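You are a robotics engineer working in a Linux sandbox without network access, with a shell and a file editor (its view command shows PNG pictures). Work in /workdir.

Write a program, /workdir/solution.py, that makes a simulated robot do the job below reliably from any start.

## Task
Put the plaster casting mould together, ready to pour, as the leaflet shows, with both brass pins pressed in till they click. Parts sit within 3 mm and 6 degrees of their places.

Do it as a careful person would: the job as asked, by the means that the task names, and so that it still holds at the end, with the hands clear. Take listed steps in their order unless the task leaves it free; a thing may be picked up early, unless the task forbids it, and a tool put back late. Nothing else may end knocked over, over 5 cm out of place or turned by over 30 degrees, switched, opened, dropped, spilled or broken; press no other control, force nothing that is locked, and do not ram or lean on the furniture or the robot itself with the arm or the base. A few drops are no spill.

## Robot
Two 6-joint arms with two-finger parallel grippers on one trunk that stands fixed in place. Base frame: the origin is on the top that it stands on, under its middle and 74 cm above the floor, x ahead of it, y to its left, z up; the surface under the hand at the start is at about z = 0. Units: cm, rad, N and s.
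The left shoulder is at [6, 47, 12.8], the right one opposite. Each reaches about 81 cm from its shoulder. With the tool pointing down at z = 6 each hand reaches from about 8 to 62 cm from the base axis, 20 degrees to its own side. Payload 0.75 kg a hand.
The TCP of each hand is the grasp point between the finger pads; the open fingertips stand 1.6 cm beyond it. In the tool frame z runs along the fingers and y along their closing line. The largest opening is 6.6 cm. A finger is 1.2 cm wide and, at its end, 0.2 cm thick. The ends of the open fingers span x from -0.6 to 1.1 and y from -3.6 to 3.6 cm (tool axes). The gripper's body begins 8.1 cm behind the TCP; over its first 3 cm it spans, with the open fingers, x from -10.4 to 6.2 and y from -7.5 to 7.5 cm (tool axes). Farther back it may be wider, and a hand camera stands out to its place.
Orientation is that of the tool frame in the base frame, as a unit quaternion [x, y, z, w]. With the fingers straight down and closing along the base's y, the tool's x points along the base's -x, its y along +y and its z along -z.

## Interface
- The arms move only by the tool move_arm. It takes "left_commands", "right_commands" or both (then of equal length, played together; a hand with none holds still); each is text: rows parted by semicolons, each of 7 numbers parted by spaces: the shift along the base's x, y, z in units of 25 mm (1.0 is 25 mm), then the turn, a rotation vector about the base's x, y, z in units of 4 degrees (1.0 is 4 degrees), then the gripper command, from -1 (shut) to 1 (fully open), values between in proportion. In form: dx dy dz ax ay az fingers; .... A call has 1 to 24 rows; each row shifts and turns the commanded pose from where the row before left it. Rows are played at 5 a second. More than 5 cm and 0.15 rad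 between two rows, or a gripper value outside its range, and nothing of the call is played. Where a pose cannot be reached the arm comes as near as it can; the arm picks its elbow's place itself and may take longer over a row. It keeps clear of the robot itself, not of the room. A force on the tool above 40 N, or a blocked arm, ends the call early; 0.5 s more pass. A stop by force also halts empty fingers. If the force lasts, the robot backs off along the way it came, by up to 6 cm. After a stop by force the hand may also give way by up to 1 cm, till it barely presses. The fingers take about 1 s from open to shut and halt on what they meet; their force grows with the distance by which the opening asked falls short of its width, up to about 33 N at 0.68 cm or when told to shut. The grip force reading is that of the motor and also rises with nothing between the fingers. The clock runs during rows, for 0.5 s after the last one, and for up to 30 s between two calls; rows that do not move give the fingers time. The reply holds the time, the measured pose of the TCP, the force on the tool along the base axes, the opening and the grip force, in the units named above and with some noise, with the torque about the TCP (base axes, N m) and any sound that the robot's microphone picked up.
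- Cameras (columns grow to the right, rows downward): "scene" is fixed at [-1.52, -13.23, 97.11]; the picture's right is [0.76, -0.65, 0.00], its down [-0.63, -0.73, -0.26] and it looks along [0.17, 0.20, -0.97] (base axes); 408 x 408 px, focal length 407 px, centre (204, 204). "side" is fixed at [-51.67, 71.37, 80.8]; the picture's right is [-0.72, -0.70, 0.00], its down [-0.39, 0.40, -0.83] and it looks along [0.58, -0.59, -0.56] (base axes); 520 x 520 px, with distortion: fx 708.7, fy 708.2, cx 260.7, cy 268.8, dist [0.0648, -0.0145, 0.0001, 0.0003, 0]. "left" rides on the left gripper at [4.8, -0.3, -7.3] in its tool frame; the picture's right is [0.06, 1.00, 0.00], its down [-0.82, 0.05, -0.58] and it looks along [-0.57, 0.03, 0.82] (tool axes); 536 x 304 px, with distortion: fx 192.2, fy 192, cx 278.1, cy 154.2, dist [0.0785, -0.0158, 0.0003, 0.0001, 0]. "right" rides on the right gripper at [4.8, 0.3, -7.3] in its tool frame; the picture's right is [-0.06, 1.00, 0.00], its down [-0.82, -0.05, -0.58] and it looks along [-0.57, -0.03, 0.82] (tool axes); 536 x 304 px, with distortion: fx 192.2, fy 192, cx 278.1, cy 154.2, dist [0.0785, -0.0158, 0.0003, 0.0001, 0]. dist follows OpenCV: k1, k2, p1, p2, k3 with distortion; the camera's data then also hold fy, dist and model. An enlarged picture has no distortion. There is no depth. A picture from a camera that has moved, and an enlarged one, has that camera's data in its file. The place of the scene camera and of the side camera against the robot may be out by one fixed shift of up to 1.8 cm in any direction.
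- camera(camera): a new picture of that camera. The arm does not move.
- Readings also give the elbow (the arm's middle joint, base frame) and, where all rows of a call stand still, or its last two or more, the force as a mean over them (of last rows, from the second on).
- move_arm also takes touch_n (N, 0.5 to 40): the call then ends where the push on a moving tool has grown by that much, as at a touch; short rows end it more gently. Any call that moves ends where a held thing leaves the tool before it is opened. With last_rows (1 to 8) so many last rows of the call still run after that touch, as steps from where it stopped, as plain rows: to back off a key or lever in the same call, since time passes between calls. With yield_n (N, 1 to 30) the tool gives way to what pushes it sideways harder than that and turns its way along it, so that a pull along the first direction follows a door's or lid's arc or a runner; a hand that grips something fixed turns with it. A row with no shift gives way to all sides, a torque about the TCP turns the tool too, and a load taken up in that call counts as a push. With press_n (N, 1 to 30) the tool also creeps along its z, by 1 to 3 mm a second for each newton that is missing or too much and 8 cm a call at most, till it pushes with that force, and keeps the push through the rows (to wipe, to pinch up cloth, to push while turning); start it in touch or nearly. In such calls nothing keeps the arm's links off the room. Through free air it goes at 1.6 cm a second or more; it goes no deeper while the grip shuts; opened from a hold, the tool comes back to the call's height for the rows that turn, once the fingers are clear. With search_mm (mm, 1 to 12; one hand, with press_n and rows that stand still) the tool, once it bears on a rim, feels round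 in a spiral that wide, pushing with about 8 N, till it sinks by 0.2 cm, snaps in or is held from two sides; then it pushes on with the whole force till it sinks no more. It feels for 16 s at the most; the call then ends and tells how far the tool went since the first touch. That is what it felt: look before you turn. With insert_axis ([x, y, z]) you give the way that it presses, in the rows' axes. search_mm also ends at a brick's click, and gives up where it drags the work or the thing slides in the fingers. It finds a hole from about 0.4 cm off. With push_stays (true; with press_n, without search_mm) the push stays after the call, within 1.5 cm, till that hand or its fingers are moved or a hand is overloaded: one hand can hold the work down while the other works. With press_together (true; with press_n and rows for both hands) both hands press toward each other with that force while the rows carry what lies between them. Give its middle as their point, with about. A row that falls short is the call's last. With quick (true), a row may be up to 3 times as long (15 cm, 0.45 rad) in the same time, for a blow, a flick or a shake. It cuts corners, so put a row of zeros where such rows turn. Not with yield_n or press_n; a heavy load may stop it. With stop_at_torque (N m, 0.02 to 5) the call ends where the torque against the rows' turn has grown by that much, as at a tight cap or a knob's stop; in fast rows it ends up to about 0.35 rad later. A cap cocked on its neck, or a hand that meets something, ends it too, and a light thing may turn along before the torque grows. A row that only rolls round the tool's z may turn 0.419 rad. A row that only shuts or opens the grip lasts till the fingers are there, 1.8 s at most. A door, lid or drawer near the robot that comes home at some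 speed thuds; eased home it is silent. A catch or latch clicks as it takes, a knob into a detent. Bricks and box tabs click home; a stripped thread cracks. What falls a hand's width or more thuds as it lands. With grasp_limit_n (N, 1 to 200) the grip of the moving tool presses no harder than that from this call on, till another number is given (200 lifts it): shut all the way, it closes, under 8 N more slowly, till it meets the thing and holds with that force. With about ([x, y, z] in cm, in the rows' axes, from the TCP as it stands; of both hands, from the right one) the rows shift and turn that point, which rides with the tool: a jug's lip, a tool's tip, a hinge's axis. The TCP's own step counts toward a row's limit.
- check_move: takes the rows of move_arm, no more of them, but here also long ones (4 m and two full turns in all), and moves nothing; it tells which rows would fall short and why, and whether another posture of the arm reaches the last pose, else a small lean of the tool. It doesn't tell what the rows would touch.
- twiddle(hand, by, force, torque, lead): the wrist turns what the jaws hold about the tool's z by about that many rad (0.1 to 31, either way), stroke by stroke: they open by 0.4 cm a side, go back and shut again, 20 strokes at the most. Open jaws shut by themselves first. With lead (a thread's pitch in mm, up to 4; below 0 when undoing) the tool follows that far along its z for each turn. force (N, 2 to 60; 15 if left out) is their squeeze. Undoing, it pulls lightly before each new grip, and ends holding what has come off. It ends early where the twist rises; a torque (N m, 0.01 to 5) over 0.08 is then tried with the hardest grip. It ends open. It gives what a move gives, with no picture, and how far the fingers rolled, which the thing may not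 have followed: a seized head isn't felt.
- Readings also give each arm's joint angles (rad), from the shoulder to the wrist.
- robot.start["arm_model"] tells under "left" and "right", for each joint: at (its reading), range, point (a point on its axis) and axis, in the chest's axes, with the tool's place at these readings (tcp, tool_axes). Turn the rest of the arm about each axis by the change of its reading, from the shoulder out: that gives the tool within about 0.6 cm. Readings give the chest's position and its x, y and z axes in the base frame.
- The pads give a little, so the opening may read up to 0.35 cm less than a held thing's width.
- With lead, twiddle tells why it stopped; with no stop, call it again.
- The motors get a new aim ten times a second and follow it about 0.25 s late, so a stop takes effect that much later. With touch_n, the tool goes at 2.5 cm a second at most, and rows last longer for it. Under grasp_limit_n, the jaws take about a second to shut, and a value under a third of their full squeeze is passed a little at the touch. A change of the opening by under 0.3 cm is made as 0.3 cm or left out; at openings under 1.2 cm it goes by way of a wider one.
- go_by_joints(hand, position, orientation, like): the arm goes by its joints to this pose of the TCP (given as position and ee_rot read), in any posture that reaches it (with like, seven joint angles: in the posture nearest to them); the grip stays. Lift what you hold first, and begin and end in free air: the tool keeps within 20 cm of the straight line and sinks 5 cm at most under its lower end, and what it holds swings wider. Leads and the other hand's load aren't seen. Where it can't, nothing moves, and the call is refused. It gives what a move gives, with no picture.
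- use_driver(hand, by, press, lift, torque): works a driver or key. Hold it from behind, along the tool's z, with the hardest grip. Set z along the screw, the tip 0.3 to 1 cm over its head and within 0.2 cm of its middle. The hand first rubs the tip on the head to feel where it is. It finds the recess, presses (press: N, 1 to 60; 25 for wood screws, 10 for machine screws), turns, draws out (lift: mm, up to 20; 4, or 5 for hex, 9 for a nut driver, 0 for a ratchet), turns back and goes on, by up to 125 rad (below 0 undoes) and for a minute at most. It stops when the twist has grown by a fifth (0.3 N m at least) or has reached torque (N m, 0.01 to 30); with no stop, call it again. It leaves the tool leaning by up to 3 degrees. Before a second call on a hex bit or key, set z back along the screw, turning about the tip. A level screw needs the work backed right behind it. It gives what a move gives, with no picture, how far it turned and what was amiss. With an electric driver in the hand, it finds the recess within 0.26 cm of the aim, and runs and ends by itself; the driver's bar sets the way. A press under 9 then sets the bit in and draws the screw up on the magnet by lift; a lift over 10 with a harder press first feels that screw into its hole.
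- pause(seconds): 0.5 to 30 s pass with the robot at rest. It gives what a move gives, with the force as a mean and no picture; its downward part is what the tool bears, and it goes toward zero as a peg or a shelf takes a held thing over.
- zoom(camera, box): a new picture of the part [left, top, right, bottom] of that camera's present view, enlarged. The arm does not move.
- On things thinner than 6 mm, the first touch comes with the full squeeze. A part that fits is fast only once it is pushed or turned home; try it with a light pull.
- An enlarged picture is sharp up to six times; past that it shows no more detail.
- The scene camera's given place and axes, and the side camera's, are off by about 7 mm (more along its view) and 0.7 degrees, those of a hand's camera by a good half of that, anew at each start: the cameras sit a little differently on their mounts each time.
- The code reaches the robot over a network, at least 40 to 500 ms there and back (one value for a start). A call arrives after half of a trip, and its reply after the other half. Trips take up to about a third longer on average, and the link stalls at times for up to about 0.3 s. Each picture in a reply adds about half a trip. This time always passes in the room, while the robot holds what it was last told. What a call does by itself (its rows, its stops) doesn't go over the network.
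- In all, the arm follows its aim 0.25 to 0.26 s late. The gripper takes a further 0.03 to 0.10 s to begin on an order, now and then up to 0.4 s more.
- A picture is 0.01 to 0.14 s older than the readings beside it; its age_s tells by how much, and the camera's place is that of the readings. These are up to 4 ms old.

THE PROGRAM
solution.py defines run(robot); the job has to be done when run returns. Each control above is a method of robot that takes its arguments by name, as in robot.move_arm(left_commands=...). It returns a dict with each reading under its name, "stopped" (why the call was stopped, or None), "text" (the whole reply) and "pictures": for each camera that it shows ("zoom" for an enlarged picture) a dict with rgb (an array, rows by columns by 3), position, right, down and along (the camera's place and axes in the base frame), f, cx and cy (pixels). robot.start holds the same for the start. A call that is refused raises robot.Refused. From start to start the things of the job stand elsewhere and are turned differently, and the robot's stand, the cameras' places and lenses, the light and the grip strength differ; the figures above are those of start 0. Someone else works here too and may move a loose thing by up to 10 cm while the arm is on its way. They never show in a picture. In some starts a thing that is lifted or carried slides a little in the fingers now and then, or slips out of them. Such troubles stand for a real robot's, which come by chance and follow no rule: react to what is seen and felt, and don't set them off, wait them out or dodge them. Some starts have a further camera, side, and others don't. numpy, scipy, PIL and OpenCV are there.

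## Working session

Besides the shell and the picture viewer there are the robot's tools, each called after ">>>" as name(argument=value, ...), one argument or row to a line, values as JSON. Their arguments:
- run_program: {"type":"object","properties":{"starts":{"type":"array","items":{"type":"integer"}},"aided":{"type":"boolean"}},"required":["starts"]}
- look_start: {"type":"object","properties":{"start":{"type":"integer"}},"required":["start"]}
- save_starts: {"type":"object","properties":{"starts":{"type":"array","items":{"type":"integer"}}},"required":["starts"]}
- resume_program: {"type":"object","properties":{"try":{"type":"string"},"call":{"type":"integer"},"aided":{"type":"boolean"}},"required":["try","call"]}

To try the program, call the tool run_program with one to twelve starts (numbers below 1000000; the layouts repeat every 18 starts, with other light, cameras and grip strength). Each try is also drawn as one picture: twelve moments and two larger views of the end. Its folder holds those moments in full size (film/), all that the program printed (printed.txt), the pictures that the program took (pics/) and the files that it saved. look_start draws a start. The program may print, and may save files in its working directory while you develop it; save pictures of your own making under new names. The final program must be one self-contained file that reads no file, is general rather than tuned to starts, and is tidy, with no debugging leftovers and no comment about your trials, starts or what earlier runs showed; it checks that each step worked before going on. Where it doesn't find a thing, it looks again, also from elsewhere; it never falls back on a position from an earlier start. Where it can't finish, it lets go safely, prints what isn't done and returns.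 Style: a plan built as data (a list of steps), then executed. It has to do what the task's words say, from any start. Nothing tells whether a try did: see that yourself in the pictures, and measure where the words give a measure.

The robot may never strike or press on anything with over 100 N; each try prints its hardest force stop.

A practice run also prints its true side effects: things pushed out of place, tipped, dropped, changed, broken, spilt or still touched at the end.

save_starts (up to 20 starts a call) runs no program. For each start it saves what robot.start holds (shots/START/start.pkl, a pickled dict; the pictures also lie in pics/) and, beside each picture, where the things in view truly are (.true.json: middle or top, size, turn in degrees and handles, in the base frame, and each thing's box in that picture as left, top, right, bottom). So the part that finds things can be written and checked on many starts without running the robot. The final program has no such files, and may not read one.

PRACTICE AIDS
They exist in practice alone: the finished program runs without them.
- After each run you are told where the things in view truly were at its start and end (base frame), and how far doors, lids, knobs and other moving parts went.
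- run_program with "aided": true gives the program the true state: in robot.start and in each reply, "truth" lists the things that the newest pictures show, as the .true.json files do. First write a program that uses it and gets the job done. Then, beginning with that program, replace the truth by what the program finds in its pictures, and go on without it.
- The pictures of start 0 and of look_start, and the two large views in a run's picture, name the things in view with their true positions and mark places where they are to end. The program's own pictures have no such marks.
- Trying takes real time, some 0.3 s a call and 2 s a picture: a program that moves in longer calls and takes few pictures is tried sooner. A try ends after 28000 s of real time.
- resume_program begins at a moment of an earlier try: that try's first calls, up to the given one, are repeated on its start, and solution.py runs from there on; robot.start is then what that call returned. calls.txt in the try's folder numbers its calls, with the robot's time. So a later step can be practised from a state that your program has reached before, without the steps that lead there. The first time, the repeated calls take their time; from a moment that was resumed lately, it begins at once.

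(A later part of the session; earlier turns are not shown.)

>>> run_program(
  starts=[3,4,5,9,10,11,12,13,14,15,16,17],
  aided=true,
)

```text
start 3: the program ran to its end; ended at 1131 s after 776 calls; force stops 0; side effects: class tee was pushed out of place; picture: runs/019_start3/film.png
truly, at the start (base frame, cm): mould foot middle [15.0, -2.5, 2.6], turned -90.0 degrees; mould half middle [10.1, -27.1, 6.3], turned -30.0 degrees; seam clamp middle [30.0, 33.5, 2.0], turned -68.0 degrees; mould half middle [14.8, 26.3, 6.3], turned 145.0 degrees; seam clamp middle [28.2, 24.8, 3.2], turned -82.0 degrees; plaster collar middle [33.5, -3.5, 2.4], turned 82.0 degrees; slip funnel middle [29.0, -26.1, 3.6], turned -161.0 degrees; locating pin middle [13.4, -12.6, 1.8], turned 161.0 degrees; locating pin middle [16.0, -16.4, 1.8], turned 175.0 degrees; mould leaflet middle [49.6, 2.7, 13.3], turned -89.0 degrees; mould ware board middle [19.0, -2.5, 1.9], turned -90.0 degrees; blue towel middle [37.7, 44.1, 1.9], its own corners [[43.4, 52.3, 0.1], [48.4, 37.6, 0.2], [38.8, 36.6, 2.9], [26.3, 48.1, 0.1]], 25% lying open; teal t-shirt middle [31.8, -51.5, 3.5], its own corners (two of the hem, then the upper outer ends) [[23.8, -50.9, 0.2], [31.7, -48.9, 0.1], [33.6, -61.3, 0.1], [25.8, -44.1, 0.3]], the middle of its top edge [41.1, -56.7, 0.2], 18% lying open
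truly, at the end (base frame, cm): mould foot middle [15.0, -2.5, 2.6], turned -90.0 degrees; mould half middle [15.0, 1.1, 9.1], turned 90.0 degrees; seam clamp middle [20.3, -2.4, 7.8], turned 90.0 degrees; mould half middle [15.0, -6.0, 9.1], turned -90.0 degrees; seam clamp middle [9.8, -2.4, 7.8], turned 90.0 degrees; plaster collar middle [15.0, -2.5, 15.1], turned -179.0 degrees; slip funnel middle [15.0, -2.6, 17.1], turned 147.0 degrees; locating pin middle [15.0, -7.9, 4.6], turned -10.0 degrees; locating pin middle [15.0, 2.9, 4.6], turned -30.0 degrees; teal t-shirt middle [29.3, -47.0, 2.9], its own corners (two of the hem, then the upper outer ends) [[22.3, -44.5, 0.1], [32.2, -46.9, 0.6], [32.3, -60.0, 0.1], [28.1, -38.6, 0.3]], the middle of its top edge [40.2, -55.5, 0.2], 19% lying open; blue towel middle [37.7, 44.1, 1.9], its own corners [[43.4, 52.3, 0.1], [48.4, 37.6, 0.2], [38.8, 36.6, 2.9], [26.3, 48.1, 0.1]], 25% lying open; folded teal t-shirt middle [15.5, -76.8, 3.1], turned -89.0 degrees; folded teal t-shirt middle [16.4, -76.3, 1.0], turned -91.0 degrees
Looking afresh, since row 8 steps farther than a row can; nothing moved
Looking afresh, since the half is not where it was thought to be
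The mould is together and ready to pour.
cpu 90

start 4: the program ran to its end; ended at 1076 s after 705 calls; force stops 0; side effects: none; picture: runs/019_start4/film.png
truly, at the start (base frame, cm): mould foot middle [15.6, -11.3, 2.6], turned -91.0 degrees; mould half middle [14.0, -25.0, 6.3], turned -90.0 degrees; seam clamp middle [7.2, 25.9, 3.2], turned -175.0 degrees; mould half middle [17.3, 25.5, 6.3], turned 130.0 degrees; seam clamp middle [31.8, 34.2, 1.6], turned -4.0 degrees; plaster collar middle [29.7, -19.5, 2.8], turned -96.0 degrees; slip funnel middle [27.5, -11.0, 4.2], turned -90.0 degrees; locating pin middle [19.4, 3.9, 1.8], turned 138.0 degrees; locating pin middle [8.1, 0.2, 1.8], turned -167.0 degrees; mould ware board middle [19.0, -2.5, 1.9], turned -90.0 degrees; mould leaflet middle [49.2, 3.4, 13.3], turned -87.0 degrees; blue towel middle [37.7, 44.1, 1.9], its own corners [[43.4, 52.3, 0.1], [48.4, 37.6, 0.2], [38.8, 36.6, 2.9], [26.3, 48.1, 0.1]], 25% lying open
truly, at the end (base frame, cm): mould foot middle [15.6, -11.3, 2.6], turned -91.0 degrees; mould half middle [15.7, -7.7, 9.1], turned 89.0 degrees; seam clamp middle [10.6, -11.1, 7.8], turned -93.0 degrees; mould half middle [15.6, -14.7, 9.1], turned -91.0 degrees; seam clamp middle [20.6, -11.4, 7.8], turned 89.0 degrees; plaster collar middle [15.7, -11.3, 15.1], turned -103.0 degrees; slip funnel middle [15.7, -11.2, 17.1], turned -103.0 degrees; locating pin middle [15.7, -5.9, 4.6], turned 49.0 degrees; locating pin middle [15.5, -16.6, 4.6], turned -1.0 degrees; teal t-shirt middle [31.8, -51.5, 3.5], its own corners (two of the hem, then the upper outer ends) [[23.8, -50.9, 0.2], [31.7, -48.9, 0.1], [33.6, -61.3, 0.1], [25.8, -44.1, 0.3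]], the middle of its top edge [41.1, -56.7, 0.2], 18% lying open; blue towel middle [37.7, 44.1, 1.9], its own corners [[43.4, 52.3, 0.1], [48.4, 37.6, 0.2], [38.8, 36.6, 2.9], [26.3, 48.1, 0.1]], 25% lying open
The mould is together and ready to pour.
cpu 81

start 5: the program ran to its end; ended at 713 s after 449 calls; force stops 0; side effects: none; picture: runs/019_start5/film.png
truly, at the start (base frame, cm): mould foot middle [16.6, -12.5, 2.6], turned 1.0 degrees; mould half middle [15.0, -24.8, 6.3], turned -90.0 degrees; seam clamp middle [22.0, 14.7, 3.2], turned 43.0 degrees; mould half middle [18.5, 26.8, 6.3], turned 120.0 degrees; seam clamp middle [9.4, 14.0, 3.2], turned 31.0 degrees; plaster collar middle [28.3, -26.9, 2.8], turned 145.0 degrees; slip funnel middle [31.9, -15.2, 3.6], turned -112.0 degrees; locating pin middle [18.2, -0.3, 1.8], turned -161.0 degrees; locating pin middle [25.2, -3.7, 1.8], turned 163.0 degrees; mould leaflet middle [48.8, -2.5, 13.3], turned -84.0 degrees; mould ware board middle [20.0, -2.3, 1.9], turned -90.0 degrees; teal t-shirt middle [31.8, -51.5, 3.5], its own corners (two of the hem, then the upper outer ends) [[23.8, -50.9, 0.2], [31.7, -48.9, 0.1], [33.6, -61.3, 0.1], [25.8, -44.2, 0.3]], the middle of its top edge [41.1, -56.7, 0.2], 18% lying open; blue towel middle [37.7, 44.1, 1.9], its own corners [[43.4, 52.3, 0.1], [48.4, 37.6, 0.2], [38.8, 36.6, 2.9], [26.3, 48.1, 0.1]], 25% lying open
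truly, at the end (base frame, cm): mould foot middle [16.6, -12.5, 2.6], turned 1.0 degrees; mould half middle [20.1, -12.6, 9.1], turned 3.0 degrees; seam clamp middle [16.3, -7.6, 7.8], turned -179.0 degrees; mould half middle [13.0, -12.6, 9.1], turned -178.0 degrees; seam clamp middle [9.4, 13.9, 3.2], turned 31.0 degrees; plaster collar middle [28.3, -26.9, 2.8], turned 145.0 degrees; slip funnel middle [31.9, -15.2, 3.6], turned -112.0 degrees; locating pin middle [22.0, -12.4, 4.6], turned 49.0 degrees; locating pin middle [11.2, -12.7, 4.6], turned 55.0 degrees; teal t-shirt middle [31.8, -51.5, 3.5], its own corners (two of the hem, then the upper outer ends) [[23.8, -50.9, 0.2], [31.7, -48.9, 0.1], [33.6, -61.3, 0.1], [25.8, -44.2, 0.3]], the middle of its top edge [41.1, -56.7, 0.2], 18% lying open; blue towel middle [37.7, 44.1, 1.9], its own corners [[43.4, 52.3, 0.1], [48.4, 37.6, 0.2], [38.8, 36.6, 2.9], [26.3, 48.1, 0.1]], 25% lying open; folded teal t-shirt middle [15.5, -76.8, 3.1], turned -89.0 degrees; folded teal t-shirt middle [16.3, -76.3, 1.0], turned -91.0 degrees
Looking afresh, since no way was found to bring the first clamp
Looking afresh, since no way was found to bring the first clamp
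Looking afresh, since no way was found to bring the first clamp
Looking afresh, since no way was found to bring the first clamp
Looking afresh, since no way was found to bring the first clamp
Looking afresh, since no way was found to bring the first clamp
Giving up: no way was found to bring the first clamp
Not done: first clamp, second clamp, collar, funnel
cpu 91

start 9: the program ran to its end; ended at 1184 s after 679 calls; force stops 0; side effects: none; picture: runs/019_start9/film.png
truly, at the start (base frame, cm): mould foot middle [56.9, -7.4, 2.6], turned 88.0 degrees; mould half middle [65.3, 17.4, 6.3], turned 0.0 degrees; seam clamp middle [40.6, -38.0, 3.2], turned -16.0 degrees; mould half middle [46.4, -29.0, 6.3], turned -134.0 degrees; seam clamp middle [59.5, -39.9, 3.2], turned -164.0 degrees; plaster collar middle [67.8, 5.1, 2.4], turned 95.0 degrees; slip funnel middle [50.6, 12.4, 3.6], turned -4.0 degrees; locating pin middle [41.1, 14.9, 1.8], turned 44.0 degrees; locating pin middle [39.0, -3.7, 0.6], turned 177.0 degrees; folded teal t-shirt middle [54.6, 66.8, 3.1], turned 91.0 degrees; folded teal t-shirt middle [53.7, 66.3, 1.0], turned 89.0 degrees; teal t-shirt middle [38.2, 41.5, 3.5], its own corners (two of the hem, then the upper outer ends) [[46.2, 40.9, 0.2], [38.3, 38.9, 0.1], [36.4, 51.3, 0.1], [44.2, 34.1, 0.3]], the middle of its top edge [28.9, 46.7, 0.2], 18% lying open; mould leaflet middle [23.0, 2.0, 13.3], turned 90.0 degrees; mould ware board middle [52.9, -7.2, 1.9], turned 88.0 degrees; blue towel middle [32.2, -54.1, 1.9], its own corners [[26.6, -62.3, 0.1], [21.6, -47.6, 0.2], [31.2, -46.6, 2.9], [43.7, -58.1, 0.1]], 25% lying open
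truly, at the end (base frame, cm): mould foot middle [56.9, -7.3, 2.6], turned 88.0 degrees; mould half middle [56.6, -10.8, 9.1], turned -92.0 degrees; seam clamp middle [51.8, -7.1, 7.8], turned 88.0 degrees; mould half middle [57.0, -3.9, 9.1], turned 88.0 degrees; seam clamp middle [61.8, -7.6, 7.8], turned -92.0 degrees; plaster collar middle [67.9, 5.1, 2.4], turned 95.0 degrees; slip funnel middle [50.7, 12.4, 3.6], turned -4.0 degrees; locating pin middle [57.1, -1.9, 4.6], turned 143.0 degrees; locating pin middle [56.7, -12.7, 4.6], turned -140.0 degrees; blue towel middle [32.2, -54.1, 1.9], its own corners [[26.6, -62.3, 0.1], [21.6, -47.6, 0.2], [31.2, -46.6, 2.9], [43.7, -58.1, 0.1]], 25% lying open; folded teal t-shirt middle [54.6, 66.8, 3.1], turned 91.0 degrees; teal t-shirt middle [38.2, 41.5, 3.5], its own corners (two of the hem, then the upper outer ends) [[46.2, 40.9, 0.2], [38.3, 38.9, 0.1], [36.4, 51.3, 0.1], [44.2, 34.1, 0.3]], the middle of its top edge [28.9, 46.7, 0.2], 18% lying open; folded teal t-shirt middle [53.7, 66.3, 1.0], turned 89.0 degrees
Looking afresh, since no way was found to bring the collar
Looking afresh, since no way was found to bring the collar
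Looking afresh, since no way was found to bring the collar
Looking afresh, since no way was found to bring the collar
Looking afresh, since no way was found to bring the collar
Looking afresh, since no way was found to bring the collar
Giving up: no way was found to bring the collar
Not done: collar, funnel
cpu 84

start 10: the program ran to its end; ended at 1019 s after 640 calls; force stops 0; side effects: none; picture: runs/019_start10/film.png
truly, at the start (base frame, cm): mould foot middle [15.0, -2.5, 2.6], turned -90.0 degrees; mould half middle [2.3, -21.0, 5.7], turned 118.0 degrees; seam clamp middle [3.5, 26.7, 1.5], turned -120.0 degrees; mould half middle [16.3, 14.3, 6.3], turned 32.0 degrees; seam clamp middle [29.8, 27.5, 3.2], turned 121.0 degrees; plaster collar middle [31.5, -25.6, 2.8], turned -161.0 degrees; slip funnel middle [18.7, -24.6, 3.6], turned 27.0 degrees; locating pin middle [31.6, -18.2, 1.8], turned 119.0 degrees; locating pin middle [31.4, -12.5, 1.8], turned -141.0 degrees; mould leaflet middle [46.3, 6.6, 13.3], turned -90.0 degrees; mould ware board middle [19.0, -2.5, 1.9], turned -90.0 degrees; blue towel middle [37.7, 44.1, 1.9], its own corners [[43.4, 52.3, 0.1], [48.4, 37.6, 0.2], [38.8, 36.6, 2.9], [26.3, 48.1, 0.1]], 25% lying open
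truly, at the end (base frame, cm): mould foot middle [15.0, -2.5, 2.6], turned -90.0 degrees; mould half middle [14.9, -5.9, 9.1], turned -90.0 degrees; seam clamp middle [20.0, -2.4, 7.8], turned -90.0 degrees; mould half middle [15.0, 1.1, 9.1], turned 90.0 degrees; seam clamp middle [9.9, -2.4, 7.8], turned -91.0 degrees; plaster collar middle [15.0, -2.5, 15.1], turned 143.0 degrees; slip funnel middle [15.0, -2.5, 17.1], turned -11.0 degrees; locating pin middle [15.0, 2.9, 4.6], turned -18.0 degrees; locating pin middle [15.0, -7.9, 4.6], turned -57.0 degrees; teal t-shirt middle [31.8, -51.5, 3.5], its own corners (two of the hem, then the upper outer ends) [[23.8, -50.9, 0.2], [31.7, -48.9, 0.1], [33.6, -61.3, 0.1], [25.8, -44.2, 0.3]], the middle of its top edge [41.1, -56.7, 0.2], 18% lying open; blue towel middle [37.7, 44.1, 1.9], its own corners [[43.4, 52.3, 0.1], [48.4, 37.6, 0.2], [38.8, 36.6, 2.9], [26.3, 48.1, 0.1]], 25% lying open
Looking afresh, since the half is not where it was thought to be
The mould is together and ready to pour.
cpu 88

start 11: the program ran to its end; ended at 1604 s after 930 calls; force stops 0; side effects: none; picture: runs/019_start11/film.png
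truly, at the start (base frame, cm): mould foot middle [15.0, -2.5, 2.6], turned -90.0 degrees; mould half middle [20.7, -23.6, 6.3], turned -58.0 degrees; seam clamp middle [31.6, 22.8, 3.2], turned -75.0 degrees; mould half middle [17.4, 27.5, 6.3], turned 137.0 degrees; seam clamp middle [1.5, 25.0, 0.9], turned -102.0 degrees; plaster collar middle [33.5, -24.5, 2.4], turned -2.0 degrees; slip funnel middle [34.9, -12.0, 1.8], turned -153.0 degrees; locating pin middle [7.0, -12.4, 1.8], turned -162.0 degrees; locating pin middle [33.1, -1.3, 0.6], turned 2.0 degrees; mould leaflet middle [48.4, -8.1, 13.3], turned -91.0 degrees; blue towel middle [37.7, 44.1, 1.9], its own corners [[43.4, 52.3, 0.1], [48.4, 37.6, 0.2], [38.8, 36.6, 2.9], [26.3, 48.1, 0.1]], 25% lying open; mould ware board middle [19.0, -2.5, 1.9], turned -90.0 degrees
truly, at the end (base frame, cm): mould foot middle [15.0, -2.4, 2.6], turned -90.0 degrees; mould half middle [14.9, -5.8, 9.1], turned -91.0 degrees; seam clamp middle [9.7, -2.2, 7.8], turned 89.0 degrees; mould half middle [15.0, 1.2, 9.1], turned 90.0 degrees; seam clamp middle [1.5, 25.0, 0.9], turned -102.0 degrees; plaster collar middle [33.6, -24.5, 2.4], turned -2.0 degrees; slip funnel middle [34.9, -12.0, 1.8], turned -153.0 degrees; locating pin middle [14.9, -7.8, 4.6], turned 46.0 degrees; locating pin middle [15.0, 3.0, 4.6], turned -57.0 degrees; teal t-shirt middle [31.8, -51.5, 3.5], its own corners (two of the hem, then the upper outer ends) [[23.8, -50.9, 0.2], [31.7, -48.9, 0.1], [33.6, -61.3, 0.1], [25.8, -44.1, 0.3]], the middle of its top edge [41.1, -56.7, 0.2], 18% lying open; blue towel middle [37.7, 44.1, 1.9], its own corners [[43.4, 52.3, 0.1], [48.4, 37.6, 0.2], [38.8, 36.6, 2.9], [26.3, 48.1, 0.1]],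 25% lying open
Looking afresh, since the fingers did not get the pin
Looking afresh, since no way was found to bring the first clamp
Looking afresh, since no way was found to bring the first clamp
Looking afresh, since no way was found to bring the first clamp
Looking afresh, since no way was found to bring the first clamp
Looking afresh, since no way was found to bring the first clamp
Looking afresh, since no way was found to bring the first clamp
Giving up: no way was found to bring the first clamp
Not done: first clamp, second clamp, collar, funnel
cpu 102

start 12: the program ran to its end; ended at 1354 s after 934 calls; force stops 0; side effects: none; picture: runs/019_start12/film.png
truly, at the start (base frame, cm): mould foot middle [17.0, 2.4, 2.6], turned -13.0 degrees; mould half middle [14.4, -25.6, 6.3], turned 96.0 degrees; seam clamp middle [29.6, 19.8, 3.2], turned -125.0 degrees; mould half middle [19.4, 19.1, 6.3], turned 11.0 degrees; seam clamp middle [13.2, 34.3, 1.6], turned 122.0 degrees; plaster collar middle [27.0, -21.5, 2.8], turned -90.0 degrees; slip funnel middle [18.4, -16.5, 3.6], turned -73.0 degrees; locating pin middle [27.6, -15.0, 1.8], turned -141.0 degrees; locating pin middle [4.1, -12.4, 0.6], turned -171.0 degrees; mould ware board middle [19.0, -2.5, 1.9], turned -90.0 degrees; mould leaflet middle [46.2, -12.6, 13.3], turned -92.0 degrees; blue towel middle [37.7, 44.1, 1.9], its own corners [[43.4, 52.3, 0.1], [48.4, 37.6, 0.2], [38.8, 36.6, 2.9], [26.3, 48.1, 0.1]], 25% lying open
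truly, at the end (base frame, cm): mould foot middle [16.9, 2.4, 2.6], turned -13.0 degrees; mould half middle [13.5, 3.1, 9.1], turned 167.0 degrees; seam clamp middle [15.7, -2.7, 7.8], turned 167.0 degrees; mould half middle [20.3, 1.6, 9.1], turned -13.0 degrees; seam clamp middle [18.0, 7.3, 11.0], turned -5.0 degrees; plaster collar middle [27.5, -16.3, 2.8], turned -89.0 degrees; slip funnel middle [18.4, -16.5, 3.6], turned -73.0 degrees; locating pin middle [11.7, 3.6, 4.6], turned -61.0 degrees; locating pin middle [22.2, 1.2, 4.6], turned -104.0 degrees; teal t-shirt middle [31.8, -51.5, 3.5], its own corners (two of the hem, then the upper outer ends) [[23.8, -50.9, 0.2], [31.7, -48.9, 0.1], [33.6, -61.3, 0.1], [25.8, -44.2, 0.3]], the middle of its top edge [41.1, -56.7, 0.2], 18% lying open; blue towel middle [37.7, 44.1, 1.9], its own corners [[43.4, 52.3, 0.1], [48.4, 37.6, 0.2], [38.8, 36.6, 2.9], [26.3, 48.1, 0.1]], 25% lying open; folded teal t-shirt middle [15.5, -76.8, 3.1], turned -89.0 degrees; folded teal t-shirt middle [16.3, -76.3, 1.0], turned -91.0 degrees
Looking afresh, since the fingers did not get the pin
Looking afresh, since the collar seems to have been moved
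Looking afresh, since the second clamp does not go in
Looking afresh, since the second clamp does not go in
Giving up: the second clamp cannot be made to sit right
Not done: second clamp, collar, funnel
cpu 127

start 13: the program ran to its end; ended at 1367 s after 933 calls; force stops 0; side effects: mould clamp1 is still touched; picture: runs/019_start13/film.png
truly, at the start (base frame, cm): mould foot middle [15.8, -2.3, 2.6], turned -91.0 degrees; mould half middle [14.6, -24.8, 6.3], turned -91.0 degrees; seam clamp middle [30.4, 22.8, 3.2], turned 54.0 degrees; mould half middle [16.5, 23.6, 6.3], turned 124.0 degrees; seam clamp middle [4.2, 12.0, 1.6], turned -162.0 degrees; plaster collar middle [11.1, -16.1, 2.8], turned 102.0 degrees; slip funnel middle [33.7, -10.1, 2.5], turned -98.0 degrees; locating pin middle [22.8, -14.4, 1.8], turned 67.0 degrees; locating pin middle [16.5, -17.1, 1.8], turned -128.0 degrees; mould leaflet middle [48.4, -4.3, 13.3], turned -93.0 degrees; mould ware board middle [19.8, -2.3, 1.9], turned -91.0 degrees; blue towel middle [37.7, 44.1, 1.9], its own corners [[43.4, 52.3, 0.1], [48.4, 37.6, 0.2], [38.8, 36.6, 2.9], [26.3, 48.1, 0.1]], 25% lying open
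truly, at the end (base frame, cm): mould foot middle [15.8, -2.3, 2.6], turned -91.0 degrees; mould half middle [15.7, -5.7, 9.1], turned -91.0 degrees; seam clamp middle [10.7, -2.1, 7.8], turned -91.0 degrees; mould half middle [15.8, 1.4, 9.1], turned 89.0 degrees; seam clamp middle [35.7, 61.7, 32.0], turned 167.0 degrees; plaster collar middle [11.1, -16.1, 2.8], turned 102.0 degrees; slip funnel middle [33.7, -10.1, 2.5], turned -98.0 degrees; locating pin middle [15.8, 3.2, 4.6], turned -41.0 degrees; locating pin middle [15.7, -7.7, 4.6], turned 76.0 degrees; teal t-shirt middle [31.8, -51.5, 3.5], its own corners (two of the hem, then the upper outer ends) [[23.8, -50.9, 0.2], [31.7, -48.9, 0.1], [33.6, -61.3, 0.1], [25.8, -44.1, 0.3]], the middle of its top edge [41.1, -56.7, 0.2], 18% lying open; blue towel middle [37.7, 44.1, 1.9], its own corners [[43.4, 52.3, 0.1], [48.4, 37.6, 0.2], [38.8, 36.6, 2.9], [26.3, 48.1, 0.1]], 25% lying open
Looking afresh, since the second clamp does not go in
Looking afresh, since the left arm cannot go straight there
Looking afresh, since the second clamp does not go in
Giving up: the second clamp cannot be made to sit right
Not done: second clamp, collar, funnel
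cpu 94

start 14: the program ran to its end; ended at 1588 s after 927 calls; force stops 0; side effects: none; picture: runs/019_start14/film.png
truly, at the start (base frame, cm): mould foot middle [55.6, -8.0, 2.6], turned 90.0 degrees; mould half middle [61.6, 14.9, 6.3], turned -37.0 degrees; seam clamp middle [43.5, -38.8, 3.2], turned -117.0 degrees; mould half middle [52.9, -26.2, 6.3], turned 82.0 degrees; seam clamp middle [41.4, -29.4, 3.2], turned 47.0 degrees; plaster collar middle [43.0, 16.5, 2.8], turned -94.0 degrees; slip funnel middle [50.8, 12.3, 3.6], turned -85.0 degrees; locating pin middle [41.2, -3.8, 1.8], turned -71.0 degrees; locating pin middle [38.9, -7.1, 1.8], turned 38.0 degrees; mould leaflet middle [25.2, -0.6, 13.3], turned 90.0 degrees; mould ware board middle [51.6, -8.0, 1.9], turned 90.0 degrees; blue towel middle [32.2, -54.1, 1.9], its own corners [[26.6, -62.3, 0.1], [21.6, -47.6, 0.2], [31.2, -46.6, 2.9], [43.7, -58.1, 0.1]], 25% lying open; teal t-shirt middle [38.2, 41.5, 3.5], its own corners (two of the hem, then the upper outer ends) [[46.2, 40.9, 0.2], [38.3, 38.9, 0.1], [36.4, 51.3, 0.1], [44.2, 34.1, 0.3]], the middle of its top edge [28.9, 46.7, 0.2], 18% lying open
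truly, at the end (base frame, cm): mould foot middle [55.5, -8.0, 2.6], turned 90.0 degrees; mould half middle [55.4, -11.5, 9.1], turned -90.0 degrees; seam clamp middle [50.5, -7.9, 7.8], turned 90.0 degrees; mould half middle [55.5, -4.5, 9.1], turned 90.0 degrees; seam clamp middle [60.6, -7.9, 7.8], turned 90.0 degrees; plaster collar middle [55.5, -8.0, 15.1], turned -34.0 degrees; slip funnel middle [55.5, -8.0, 17.1], turned -23.0 degrees; locating pin middle [55.6, -2.6, 4.6], turned -93.0 degrees; locating pin middle [55.5, -13.4, 4.6], turned -179.0 degrees; blue towel middle [32.2, -54.1, 1.9], its own corners [[26.6, -62.3, 0.1], [21.6, -47.6, 0.2], [31.2, -46.6, 2.9], [43.7, -58.1, 0.1]], 25% lying open; teal t-shirt middle [38.2, 41.5, 3.5], its own corners (two of the hem, then the upper outer ends) [[46.2, 40.9, 0.2], [38.3, 38.9, 0.1], [36.4, 51.3, 0.1], [44.2, 34.1, 0.3]], the middle of its top edge [28.9, 46.7, 0.2], 18% lying open
Looking afresh, since the fingers did not get the pin
Looking afresh, since the fingers did not get the pin
The mould is together and ready to pour.
cpu 103

start 15: the program ran to its end; ended at 1482 s after 855 calls; force stops 0; side effects: none; picture: runs/019_start15/film.png
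truly, at the start (base frame, cm): mould foot middle [55.5, -8.7, 2.6], turned 87.0 degrees; mould half middle [57.6, 16.6, 6.3], turned 34.0 degrees; seam clamp middle [49.8, -26.8, 3.2], turned -97.0 degrees; mould half middle [60.2, -41.0, 6.3], turned -90.0 degrees; seam clamp middle [54.7, -31.2, 3.2], turned 58.0 degrees; plaster collar middle [62.0, 4.3, 2.8], turned -127.0 degrees; slip funnel middle [44.8, 7.0, 3.6], turned -162.0 degrees; locating pin middle [51.2, 1.6, 1.8], turned -35.0 degrees; locating pin middle [45.8, -11.5, 1.8], turned -44.0 degrees; folded teal t-shirt middle [54.6, 66.8, 3.1], turned 91.0 degrees; folded teal t-shirt middle [53.7, 66.3, 1.0], turned 89.0 degrees; mould leaflet middle [21.8, -11.6, 13.3], turned 99.0 degrees; teal t-shirt middle [38.2, 41.5, 3.5], its own corners (two of the hem, then the upper outer ends) [[46.2, 40.9, 0.2], [38.3, 38.9, 0.1], [36.4, 51.3, 0.1], [44.2, 34.1, 0.3]], the middle of its top edge [28.9, 46.7, 0.2], 18% lying open; mould ware board middle [51.5, -8.5, 1.9], turned 87.0 degrees; blue towel middle [32.2, -54.1, 1.9], its own corners [[26.6, -62.3, 0.1], [21.6, -47.6, 0.2], [31.2, -46.6, 2.9], [43.7, -58.1, 0.1]], 25% lying open
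truly, at the end (base frame, cm): mould foot middle [55.5, -8.7, 2.6], turned 87.0 degrees; mould half middle [55.4, -12.2, 9.1], turned -93.0 degrees; seam clamp middle [50.6, -8.4, 7.8], turned -93.0 degrees; mould half middle [55.8, -5.2, 9.1], turned 87.0 degrees; seam clamp middle [60.8, -8.9, 7.8], turned 87.0 degrees; plaster collar middle [55.6, -8.7, 15.1], turned -106.0 degrees; slip funnel middle [55.7, -8.7, 17.1], turned 152.0 degrees; locating pin middle [55.3, -14.0, 4.6], turned 161.0 degrees; locating pin middle [55.8, -3.3, 4.6], turned -138.0 degrees; blue towel middle [32.2, -54.1, 1.9], its own corners [[26.6, -62.3, 0.1], [21.6, -47.6, 0.2], [31.2, -46.6, 2.9], [43.7, -58.1, 0.1]], 25% lying open; folded teal t-shirt middle [54.6, 66.8, 3.1], turned 91.0 degrees; teal t-shirt middle [38.2, 41.5, 3.5], its own corners (two of the hem, then the upper outer ends) [[46.2, 40.9, 0.2], [38.3, 38.9, 0.1], [36.4, 51.3, 0.1], [44.2, 34.1, 0.3]], the middle of its top edge [28.9, 46.7, 0.2], 18% lying open; folded teal t-shirt middle [53.7, 66.3, 1.0], turned 89.0 degrees
Looking afresh, since the pin is not where it was thought to be
The mould is together and ready to pour.
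cpu 205

start 16: the program ran to its end; ended at 1170 s after 770 calls; force stops 0; side effects: none; picture: runs/019_start16/film.png
truly, at the start (base frame, cm): mould foot middle [15.0, -2.5, 2.6], turned -90.0 degrees; mould half middle [12.0, -26.8, 6.3], turned 15.0 degrees; seam clamp middle [11.5, 12.9, 3.2], turned 112.0 degrees; mould half middle [8.1, 26.1, 6.3], turned -57.0 degrees; seam clamp middle [22.9, 33.5, 2.0], turned 99.0 degrees; plaster collar middle [29.7, -22.5, 2.8], turned 138.0 degrees; slip funnel middle [14.8, -15.1, 3.6], turned -172.0 degrees; locating pin middle [20.2, -15.2, 1.8], turned 171.0 degrees; locating pin middle [21.0, -24.6, 1.8], turned 153.0 degrees; mould leaflet middle [47.7, -5.8, 13.3], turned -93.0 degrees; mould ware board middle [19.0, -2.5, 1.9], turned -90.0 degrees; blue towel middle [37.7, 44.1, 1.9], its own corners [[43.4, 52.3, 0.1], [48.4, 37.6, 0.2], [38.8, 36.6, 2.9], [26.3, 48.1, 0.1]], 25% lying open
truly, at the end (base frame, cm): mould foot middle [14.8, -2.5, 2.6], turned -90.0 degrees; mould half middle [14.7, -6.0, 9.1], turned -90.0 degrees; seam clamp middle [9.8, -2.5, 7.8], turned 90.0 degrees; mould half middle [14.7, 1.0, 9.1], turned 90.0 degrees; seam clamp middle [20.0, -2.6, 7.8], turned -90.0 degrees; plaster collar middle [14.8, -2.5, 15.1], turned 32.0 degrees; slip funnel middle [14.9, -2.5, 17.1], turned -137.0 degrees; locating pin middle [14.8, -7.9, 4.6], turned -88.0 degrees; locating pin middle [14.8, 2.9, 4.6], turned -2.0 degrees; teal t-shirt middle [31.8, -51.5, 3.5], its own corners (two of the hem, then the upper outer ends) [[23.8, -50.9, 0.2], [31.7, -48.9, 0.1], [33.6, -61.3, 0.1], [25.8, -44.2, 0.3]], the middle of its top edge [41.1, -56.7, 0.2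], 18% lying open; blue towel middle [37.7, 44.1, 1.9], its own corners [[43.4, 52.3, 0.1], [48.4, 37.6, 0.2], [38.8, 36.6, 2.9], [26.3, 48.1, 0.1]], 25% lying open; folded teal t-shirt middle [15.5, -76.8, 3.1], turned -89.0 degrees; folded teal t-shirt middle [16.3, -76.3, 1.0], turned -91.0 degrees
Looking afresh, since the right arm was stopped: stopped in row 6 (right hand): the held thing left the tool; the commanded pose is now the measured one
Looking afresh, since no way was found to bring the second pin
The mould is together and ready to pour.
cpu 88

start 17: the program ran to its end; ended at 1054 s after 655 calls; force stops 0; side effects: none; picture: runs/019_start17/film.png
truly, at the start (base frame, cm): mould foot middle [15.0, -2.5, 2.6], turned -90.0 degrees; mould half middle [18.0, -25.6, 6.3], turned -82.0 degrees; seam clamp middle [27.9, 35.2, 1.6], turned 82.0 degrees; mould half middle [2.3, 23.5, 5.7], turned 126.0 degrees; seam clamp middle [20.1, 13.0, 3.2], turned -130.0 degrees; plaster collar middle [31.8, -24.6, 2.8], turned 105.0 degrees; slip funnel middle [33.0, -7.1, 2.5], turned 93.0 degrees; locating pin middle [32.5, -15.2, 1.6], turned 24.0 degrees; locating pin middle [20.5, -18.8, 1.8], turned -176.0 degrees; mould leaflet middle [49.4, 2.9, 13.3], turned -91.0 degrees; mould ware board middle [19.0, -2.5, 1.9], turned -90.0 degrees; blue towel middle [37.7, 44.1, 1.9], its own corners [[43.4, 52.3, 0.1], [48.4, 37.6, 0.2], [38.8, 36.6, 2.9], [26.3, 48.1, 0.1]], 25% lying open
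truly, at the end (base frame, cm): mould foot middle [15.0, -2.5, 2.6], turned -90.0 degrees; mould half middle [14.9, -6.0, 9.1], turned -91.0 degrees; seam clamp middle [19.9, -2.6, 7.8], turned -90.0 degrees; mould half middle [14.9, 1.0, 9.1], turned 89.0 degrees; seam clamp middle [9.8, -2.5, 7.8], turned -91.0 degrees; plaster collar middle [14.9, -2.5, 15.1], turned -67.0 degrees; slip funnel middle [14.8, -2.4, 17.1], turned 152.0 degrees; locating pin middle [15.0, 2.9, 4.6], turned -19.0 degrees; locating pin middle [15.0, -7.9, 4.6], turned -1.0 degrees; teal t-shirt middle [31.8, -51.5, 3.5], its own corners (two of the hem, then the upper outer ends) [[23.8, -50.9, 0.2], [31.7, -48.9, 0.1], [33.6, -61.3, 0.1], [25.8, -44.2, 0.3]], the middle of its top edge [41.1, -56.7, 0.2], 18% lying open; blue towel middle [37.7, 44.1, 1.9], its own corners [[43.4, 52.3, 0.1], [48.4, 37.6, 0.2], [38.8, 36.6, 2.9], [26.3, 48.1, 0.1]], 25% lying open
Looking afresh, since the left arm was stopped: stopped in row 9 (left hand): the held thing left the tool; the commanded pose is now the measured one
Looking afresh, since the right arm was stopped: stopped in row 8 (right hand): the held thing left the tool; the commanded pose is now the measured one
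The mould is together and ready to pour.
cpu 91
```

```bash
cd /workdir; cat sm.sh lg.sh; grep -n -E "TROUBLE|> (pick|put|take_stock|calibrate|search|press|set_down|forget)|SITS" runs/019_start3/log.txt | cut -c1-170
```

```text
#!/bin/sh
# sh sm.sh RUNPREFIX : summary of each try
for d in runs/$1*; do echo "== $d $(tail -1 $d/log.txt | cut -c1-12)"; grep "TROUBLE\|SITS\|Error\|TEXT.*\(stop\|thud\|crack\|left the\)" $d/log.txt | grep -v "${2:-zzzz}" | sed 's/  */ /g; s/\[ /[/g; s/\. / /g; s/\.\]/]/g; s/SITS //; s/ footerr.*//; s/^ *\([0-9]*\) [0-9.]* /\1 /' | cut -c1-${W:-110}; done
#!/bin/sh
# sh lg.sh RUN 'from-pattern' [maxlines] [grep -v pattern]
sed -n "/$2/,\$p" runs/$1*/log.txt | grep -v "None\|File \"\|~~\|^    [a-z_]\|> park\|END${4:+\\|$4}" | sed 's/  */ /g; s/ sd \[.*//' | cut -c1-${W:-330} | head -${3:-60}
1:   4   12.3 > take_stock
36:  15   12.3   > calibrate left
64:  29   69.4   > calibrate right
96:  44  107.5   > pick T(pin@[ 15.8 -16.6   1.8] cost 3.4 right lean 61 w1.2 )
111:  63  136.6   > put right G([15.04  2.66  2.62])
138:  88  166.0     SITS first pin [-0.2  0.5  6.1] 0.3deg TRUE [0. 0. 6.] t1 footerr [ 0. -3.  0.]
140:  88  166.0   > press pin@[15.   2.6  5.2]
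158: 114  209.6     SITS first pin [-0.  -0.6  0.4] 0.3deg TRUE [ 0.  0. -0.] t2 footerr [ 1. -3.  0.]
160: 114  209.6   > pick T(half@[ 10.  -27.3   6.3] cost 10.6 right lean 10 w5.2 stop P([ 17.  -32.3   1.2] z[0. 0. 1.] x[0. 1. 0.]))
175: 131  241.4   > set_down right 2 poses
182: 154  276.7   > pick T(half@[ 16.9 -28.5   6.3] cost 10.6 right lean 0 w5.2 stop P([ 17.  -32.3   1.2] z[0. 0. 1.] x[0. 1. 0.]))
198: 174  303.1   > set_down right 2 poses
205: 192  328.5   > pick T(half@[ 17.  -28.7   6.3] cost 10.7 right lean 0 w5.2 stop P([ 25.  -36.3   1.2] z[0. 0. 1.] x[0. 1. 0.]))
221: 210  352.3   > set_down right 2 poses
228: 227  377.6   > pick T(pin@[ 13.4 -12.8   1.8] cost 5.7 right lean 70 w1.2 )
241: 245  406.5   > put right G([15.09 -8.12  2.59])
274: 280  451.7     SITS second pin [-0.2  0.2  5.7] 0.3deg TRUE [ 0. -0.  5.] t1 footerr [ 1. -2.  0.]
276: 280  451.7   > press pin@[15.1 -8.1  5.2]
293: 301  481.8     SITS second pin [-0.6 -0.2  0.4] 0.2deg TRUE [ 0. -0.  0.] t2 footerr [ 1. -2. -0.]
295: 301  481.8   > pick T(half@[ 25.  -32.7   6.3] cost 1.3 right lean 70 w5.2 )
310: 323  520.9   > put right G([15.1  -2.68  4.01])
347: 378  584.9     SITS first half [ 0.5 -0.1 -0.3] 0.2deg TRUE [ 1.  0. -0.] t0 footerr [ 1. -2. -0.]
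349: 378  584.9   > pick T(half@[15.1 26.1  6.3] cost 3.9 left lean 50 w5.2 )
362: 395  615.9   > put left G([15.14 -2.68  4.  ])
364: 396  622.5 > take_stock
367: 396  622.5     > set_down left
384: 423  654.7   > pick T(half@[17.3 26.3  6.3] cost 4.0 left lean 50 w5.2 )
393: 428  662.3     > forget half@[17.3 26.3  6.3]
394: 428  662.3     TROUBLE the half is not where it was thought to be
395: 428  662.3 > take_stock
411: 439  668.6   > pick T(half@[14.4 18.5  6.3] cost 5.8 left lean 0 w5.2 stop P([24.3 11.7  1.2] z[0. 0. 1.] x[-0. -1.  0.]))
430: 455  696.3   > set_down left 1 poses
437: 472  725.0   > pick T(half@[24.4  8.3  6.3] cost 0.8 right lean 30 w5.2 )
452: 497  764.9   > put right G([15.15 -2.67  4.  ])
486: 528  801.7     SITS second half [0.  0.3 0.1] 0.1deg TRUE [ 0. -0.  0.] t0 footerr [ 2. -2. -0.]
488: 528  801.7   > pick T(clamp@[28.6 24.5  3.2] cost 5.1 left lean 28 w3.1 )
501: 545  832.8   > put left G([10.04 -2.62  5.74])
538: 572  873.6     SITS first clamp [ 0.6  0.4 -0.6] 1.1deg TRUE [1. 0. 1.] t0 footerr [ 2. -1. -0.]
540: 572  873.6   > pick T(clamp@[30.7 33.2  2. ] cost 0.9 left lean 15 w3.1 )
552: 589  900.3   > put left G([20.38 -2.69  5.74])
614: 656  981.5     SITS second clamp [ 1.2 -1.6 -0.3] 0.2deg TRUE [ 2. -2.  0.] t0 footerr [ 2. -1. -0.]
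616: 656  981.5   > pick T(collar@[33.7 -3.9  2.4] cost 0.0 right lean 15 w5.4 )
633: 675 1016.1   > put right G([15.22 -2.63 13.54])
679: 716 1066.8     SITS collar [ 0.3 -0.5 -0.3] 0.0deg TRUE [ 0. -0. -1.] t0 footerr [ 2. -2. -0.]
681: 716 1066.8   > pick T(funnel@[ 29.  -26.5   3.6] cost 0.0 right lean 15 w5.45 )
693: 734 1091.7   > put right G([15.24 -2.67 14.74])
735: 763 1123.0     SITS funnel [-1.3  0.  -0.1] 0.9deg TRUE [-1. -0. -0.] t0 footerr [ 2. -2. -0.]
736: 763 1123.0 > take_stock
```

View /workdir/runs/019_start3/film.png

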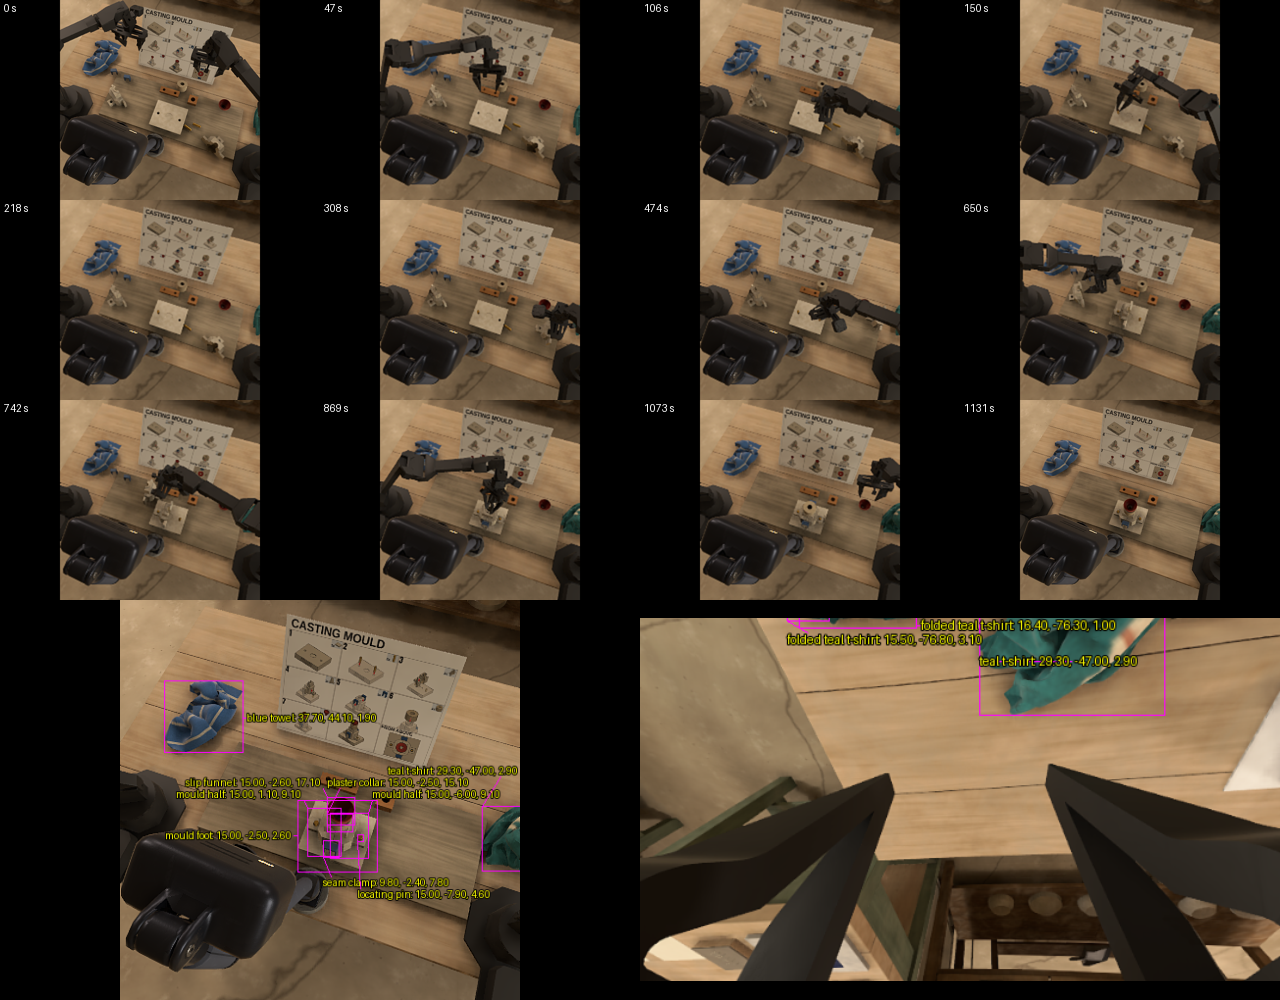

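```bash
cd /workdir && for s in 5 11 12 13; do echo == $s; grep -E "TROUBLE|> (pick|put|search|press|set_down|forget)|SITS" runs/019_start$s/log.txt | sed -n '/first half/,$p' | sed 's/  */ /g; s/ footerr.*//; s/ stop P.*/ >/' | cut -c1-130 | uniq -f2; done
```

```text
== 5
 231 395.0 SITS first half [-0.1 0.4 -0.1] 0.2deg TRUE [-1. 1. -0.] t0
 231 395.0 > pick T(half@[18. 27. 6.3] cost 5.1 left lean 0 w5.2 >
 247 425.4 > set_down left 4 poses
 264 453.6 > pick T(half@[22.3 -0.1 6.3] cost 0.1 right lean 10 w5.2 )
 281 483.4 > put right G([ 16.01 -12.45 3.95])
 318 527.3 SITS second half [-0.5 0.3 -0. ] 0.1deg TRUE [-1. 0. 0.] t0
 318 527.3 > pick T(clamp@[21.5 14.9 3.2] cost 8.3 left lean 0 w3.1 >
 336 563.0 > set_down left 8 poses
 354 590.8 > pick T(clamp@[26.2 12.7 3.2] cost 3.3 right lean 45 w1.8 )
 373 623.0 > put right G([15.97 -7.3 5.73])
 395 648.1 SITS first clamp [-1.3 -2.1 0.5] 0.2deg TRUE [-2. -2. 0.] t0
 395 648.1 TROUBLE no way was found to bring the first clamp
 419 660.0 > pick T(clamp@[15.8 -7.6 7.8] cost 15.2 right lean 19 w3.1 )
 425 698.3 TROUBLE no way was found to bring the first clamp
== 11
 775 1357.9 SITS first half [ 1.1 -0.2 0.4] 0.5deg TRUE [ 1. 0. -0.] t0
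 775 1357.9 > pick T(half@[ 20.8 -23.6 6.3] cost 1.4 right lean 40 w5.2 )
 791 1393.8 > put right G([15.34 -2.41 3.99])
 830 1452.6 SITS second half [0.7 0.6 0.4] 0.6deg TRUE [0. 0. 0.] t0
 830 1452.6 > pick T(clamp@[32.1 22.7 3.4] cost 5.0 left lean 28 w3.1 )
 851 1495.8 > put left G([10.18 -2.27 5.72])
 885 1557.2 SITS first clamp [1.8 1.1 0.7] 1.1deg TRUE [1. 1. 1.] t0
 885 1557.2 TROUBLE no way was found to bring the first clamp
== 12
 411 665.9 SITS first half [-0. -0.4 0.2] 0.2deg TRUE [ 0. -1. -0.] t0
 411 665.9 > pick T(half@[18.6 19.2 6.3] cost 0.0 left lean 10 w5.2 )
 426 695.5 > put left G([16.3 2.43 4. ])
 457 732.9 SITS second half [ 0.6 -0.2 0.1] 0.3deg TRUE [ 1. -0. 0.] t0
 457 732.9 > pick T(clamp@[28.8 19.9 3.2] cost 6.3 left lean 25 w3.1 )
 473 756.2 > put left G([15.21 -2.58 5.75])
 511 807.2 SITS first clamp [ 1.2 -0.2 -0.1] 0.7deg TRUE [2. 0. 1.] t0
 511 807.2 > pick T(clamp@[12.4 34.4 1.6] cost 6.6 left lean 45 w1.8 )
 529 837.0 > put left G([17.39 7.5 5.75])
 631 957.6 TROUBLE the second clamp does not go in
 632 960.0 > set_down left
 656 993.4 > pick T(clamp@[16.8 20.5 2.7] cost 5.9 left lean 45 w1.8 )
 672 1021.2 > put left G([17.32 7.52 5.75])
 766 1134.3 TROUBLE the second clamp does not go in
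 767 1136.7 > set_down left
 788 1161.9 > pick T(clamp@[17.2 20.4 3.1] cost 0.6 left lean 15 w3.1 )
 806 1190.1 > put left G([17.3 7.51 5.75])
 838 1227.8 SITS second clamp [ 0.2 2.9 -1.1] 1.3deg TRUE [-1. 2. 33.] t180
 838 1227.8 > pick T(clamp@[17.2 7.2 7.6] cost 3.5 left lean 15 w3.1 )
 859 1255.6 > put left G([17.26 7.52 5.75])
 908 1311.0 SITS second clamp [ 0.9 0.1 15. ] 5.2deg TRUE [-0. 1. 33.] t180
 908 1311.0 > press clamp@[17.2 7.5 9.3]
 931 1344.0 SITS second clamp [-6.3 0.2 10.3] 7.8deg TRUE [-0. 1. 33.] t180
== 13
 394 608.2 SITS first half [1.4 0. 0.2] 0.4deg TRUE [ 1. 0. -0.] t0
 394 608.2 > pick T(half@[ 14.3 -24.8 6.3] cost 2.0 right lean 30 w5.2 )
 410 633.2 > put right G([15.71 -2.2 4.04])
 450 680.3 SITS second half [0.3 0.3 0.5] 0.1deg TRUE [0. 0. 0.] t0
 450 680.3 > pick T(clamp@[30.6 22.8 3.2] cost 5.7 left lean 25 w3.1 )
 468 712.6 > put left G([10.54 -2.07 5.79])
 502 761.4 SITS first clamp [0.8 0.1 0.6] 0.7deg TRUE [0. 0. 1.] t0
 502 761.4 > pick T(clamp@[ 4.3 12.1 1.7] cost 6.4 left lean 45 w1.8 >
 520 792.4 > set_down left 17 poses
 536 820.2 > pick T(clamp@[14. 25.8 3.2] cost 0.8 left lean 15 w3.1 )
 554 847.0 > put left G([20.73 -2.23 5.8 ])
 657 971.3 TROUBLE the second clamp does not go in
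 658 974.0 > set_down left
 678 1002.9 > pick T(clamp@[26.2 25.5 3.2] cost 0.8 left lean 0 w3.1 )
 694 1029.1 > put left G([20.7 -2.23 5.81])
 698 1034.9 TROUBLE the left arm cannot go straight there
 699 1039.0 > set_down left
 718 1066.8 > pick T(clamp@[19.9 18.4 3.2] cost 0.8 left lean 15 w3.1 )
 733 1093.0 > put left G([20.7 -2.25 5.81])
 826 1205.8 TROUBLE the second clamp does not go in
 827 1208.4 > set_down left
 847 1237.4 > pick T(clamp@[26.2 25.6 3.2] cost 0.8 left lean 0 w3.1 )
 866 1268.3 > put left G([20.7 -2.24 5.82])
 905 1317.3 SITS second clamp [ 2. 1.6 11.6] 0.4deg TRUE [ 4. 1. 32.] t180
 905 1317.3 > press clamp@[20.5 -2.1 9. ]
 931 1357.6 SITS second clamp [-4.7 -1.9 0.7] 6.2deg 
```

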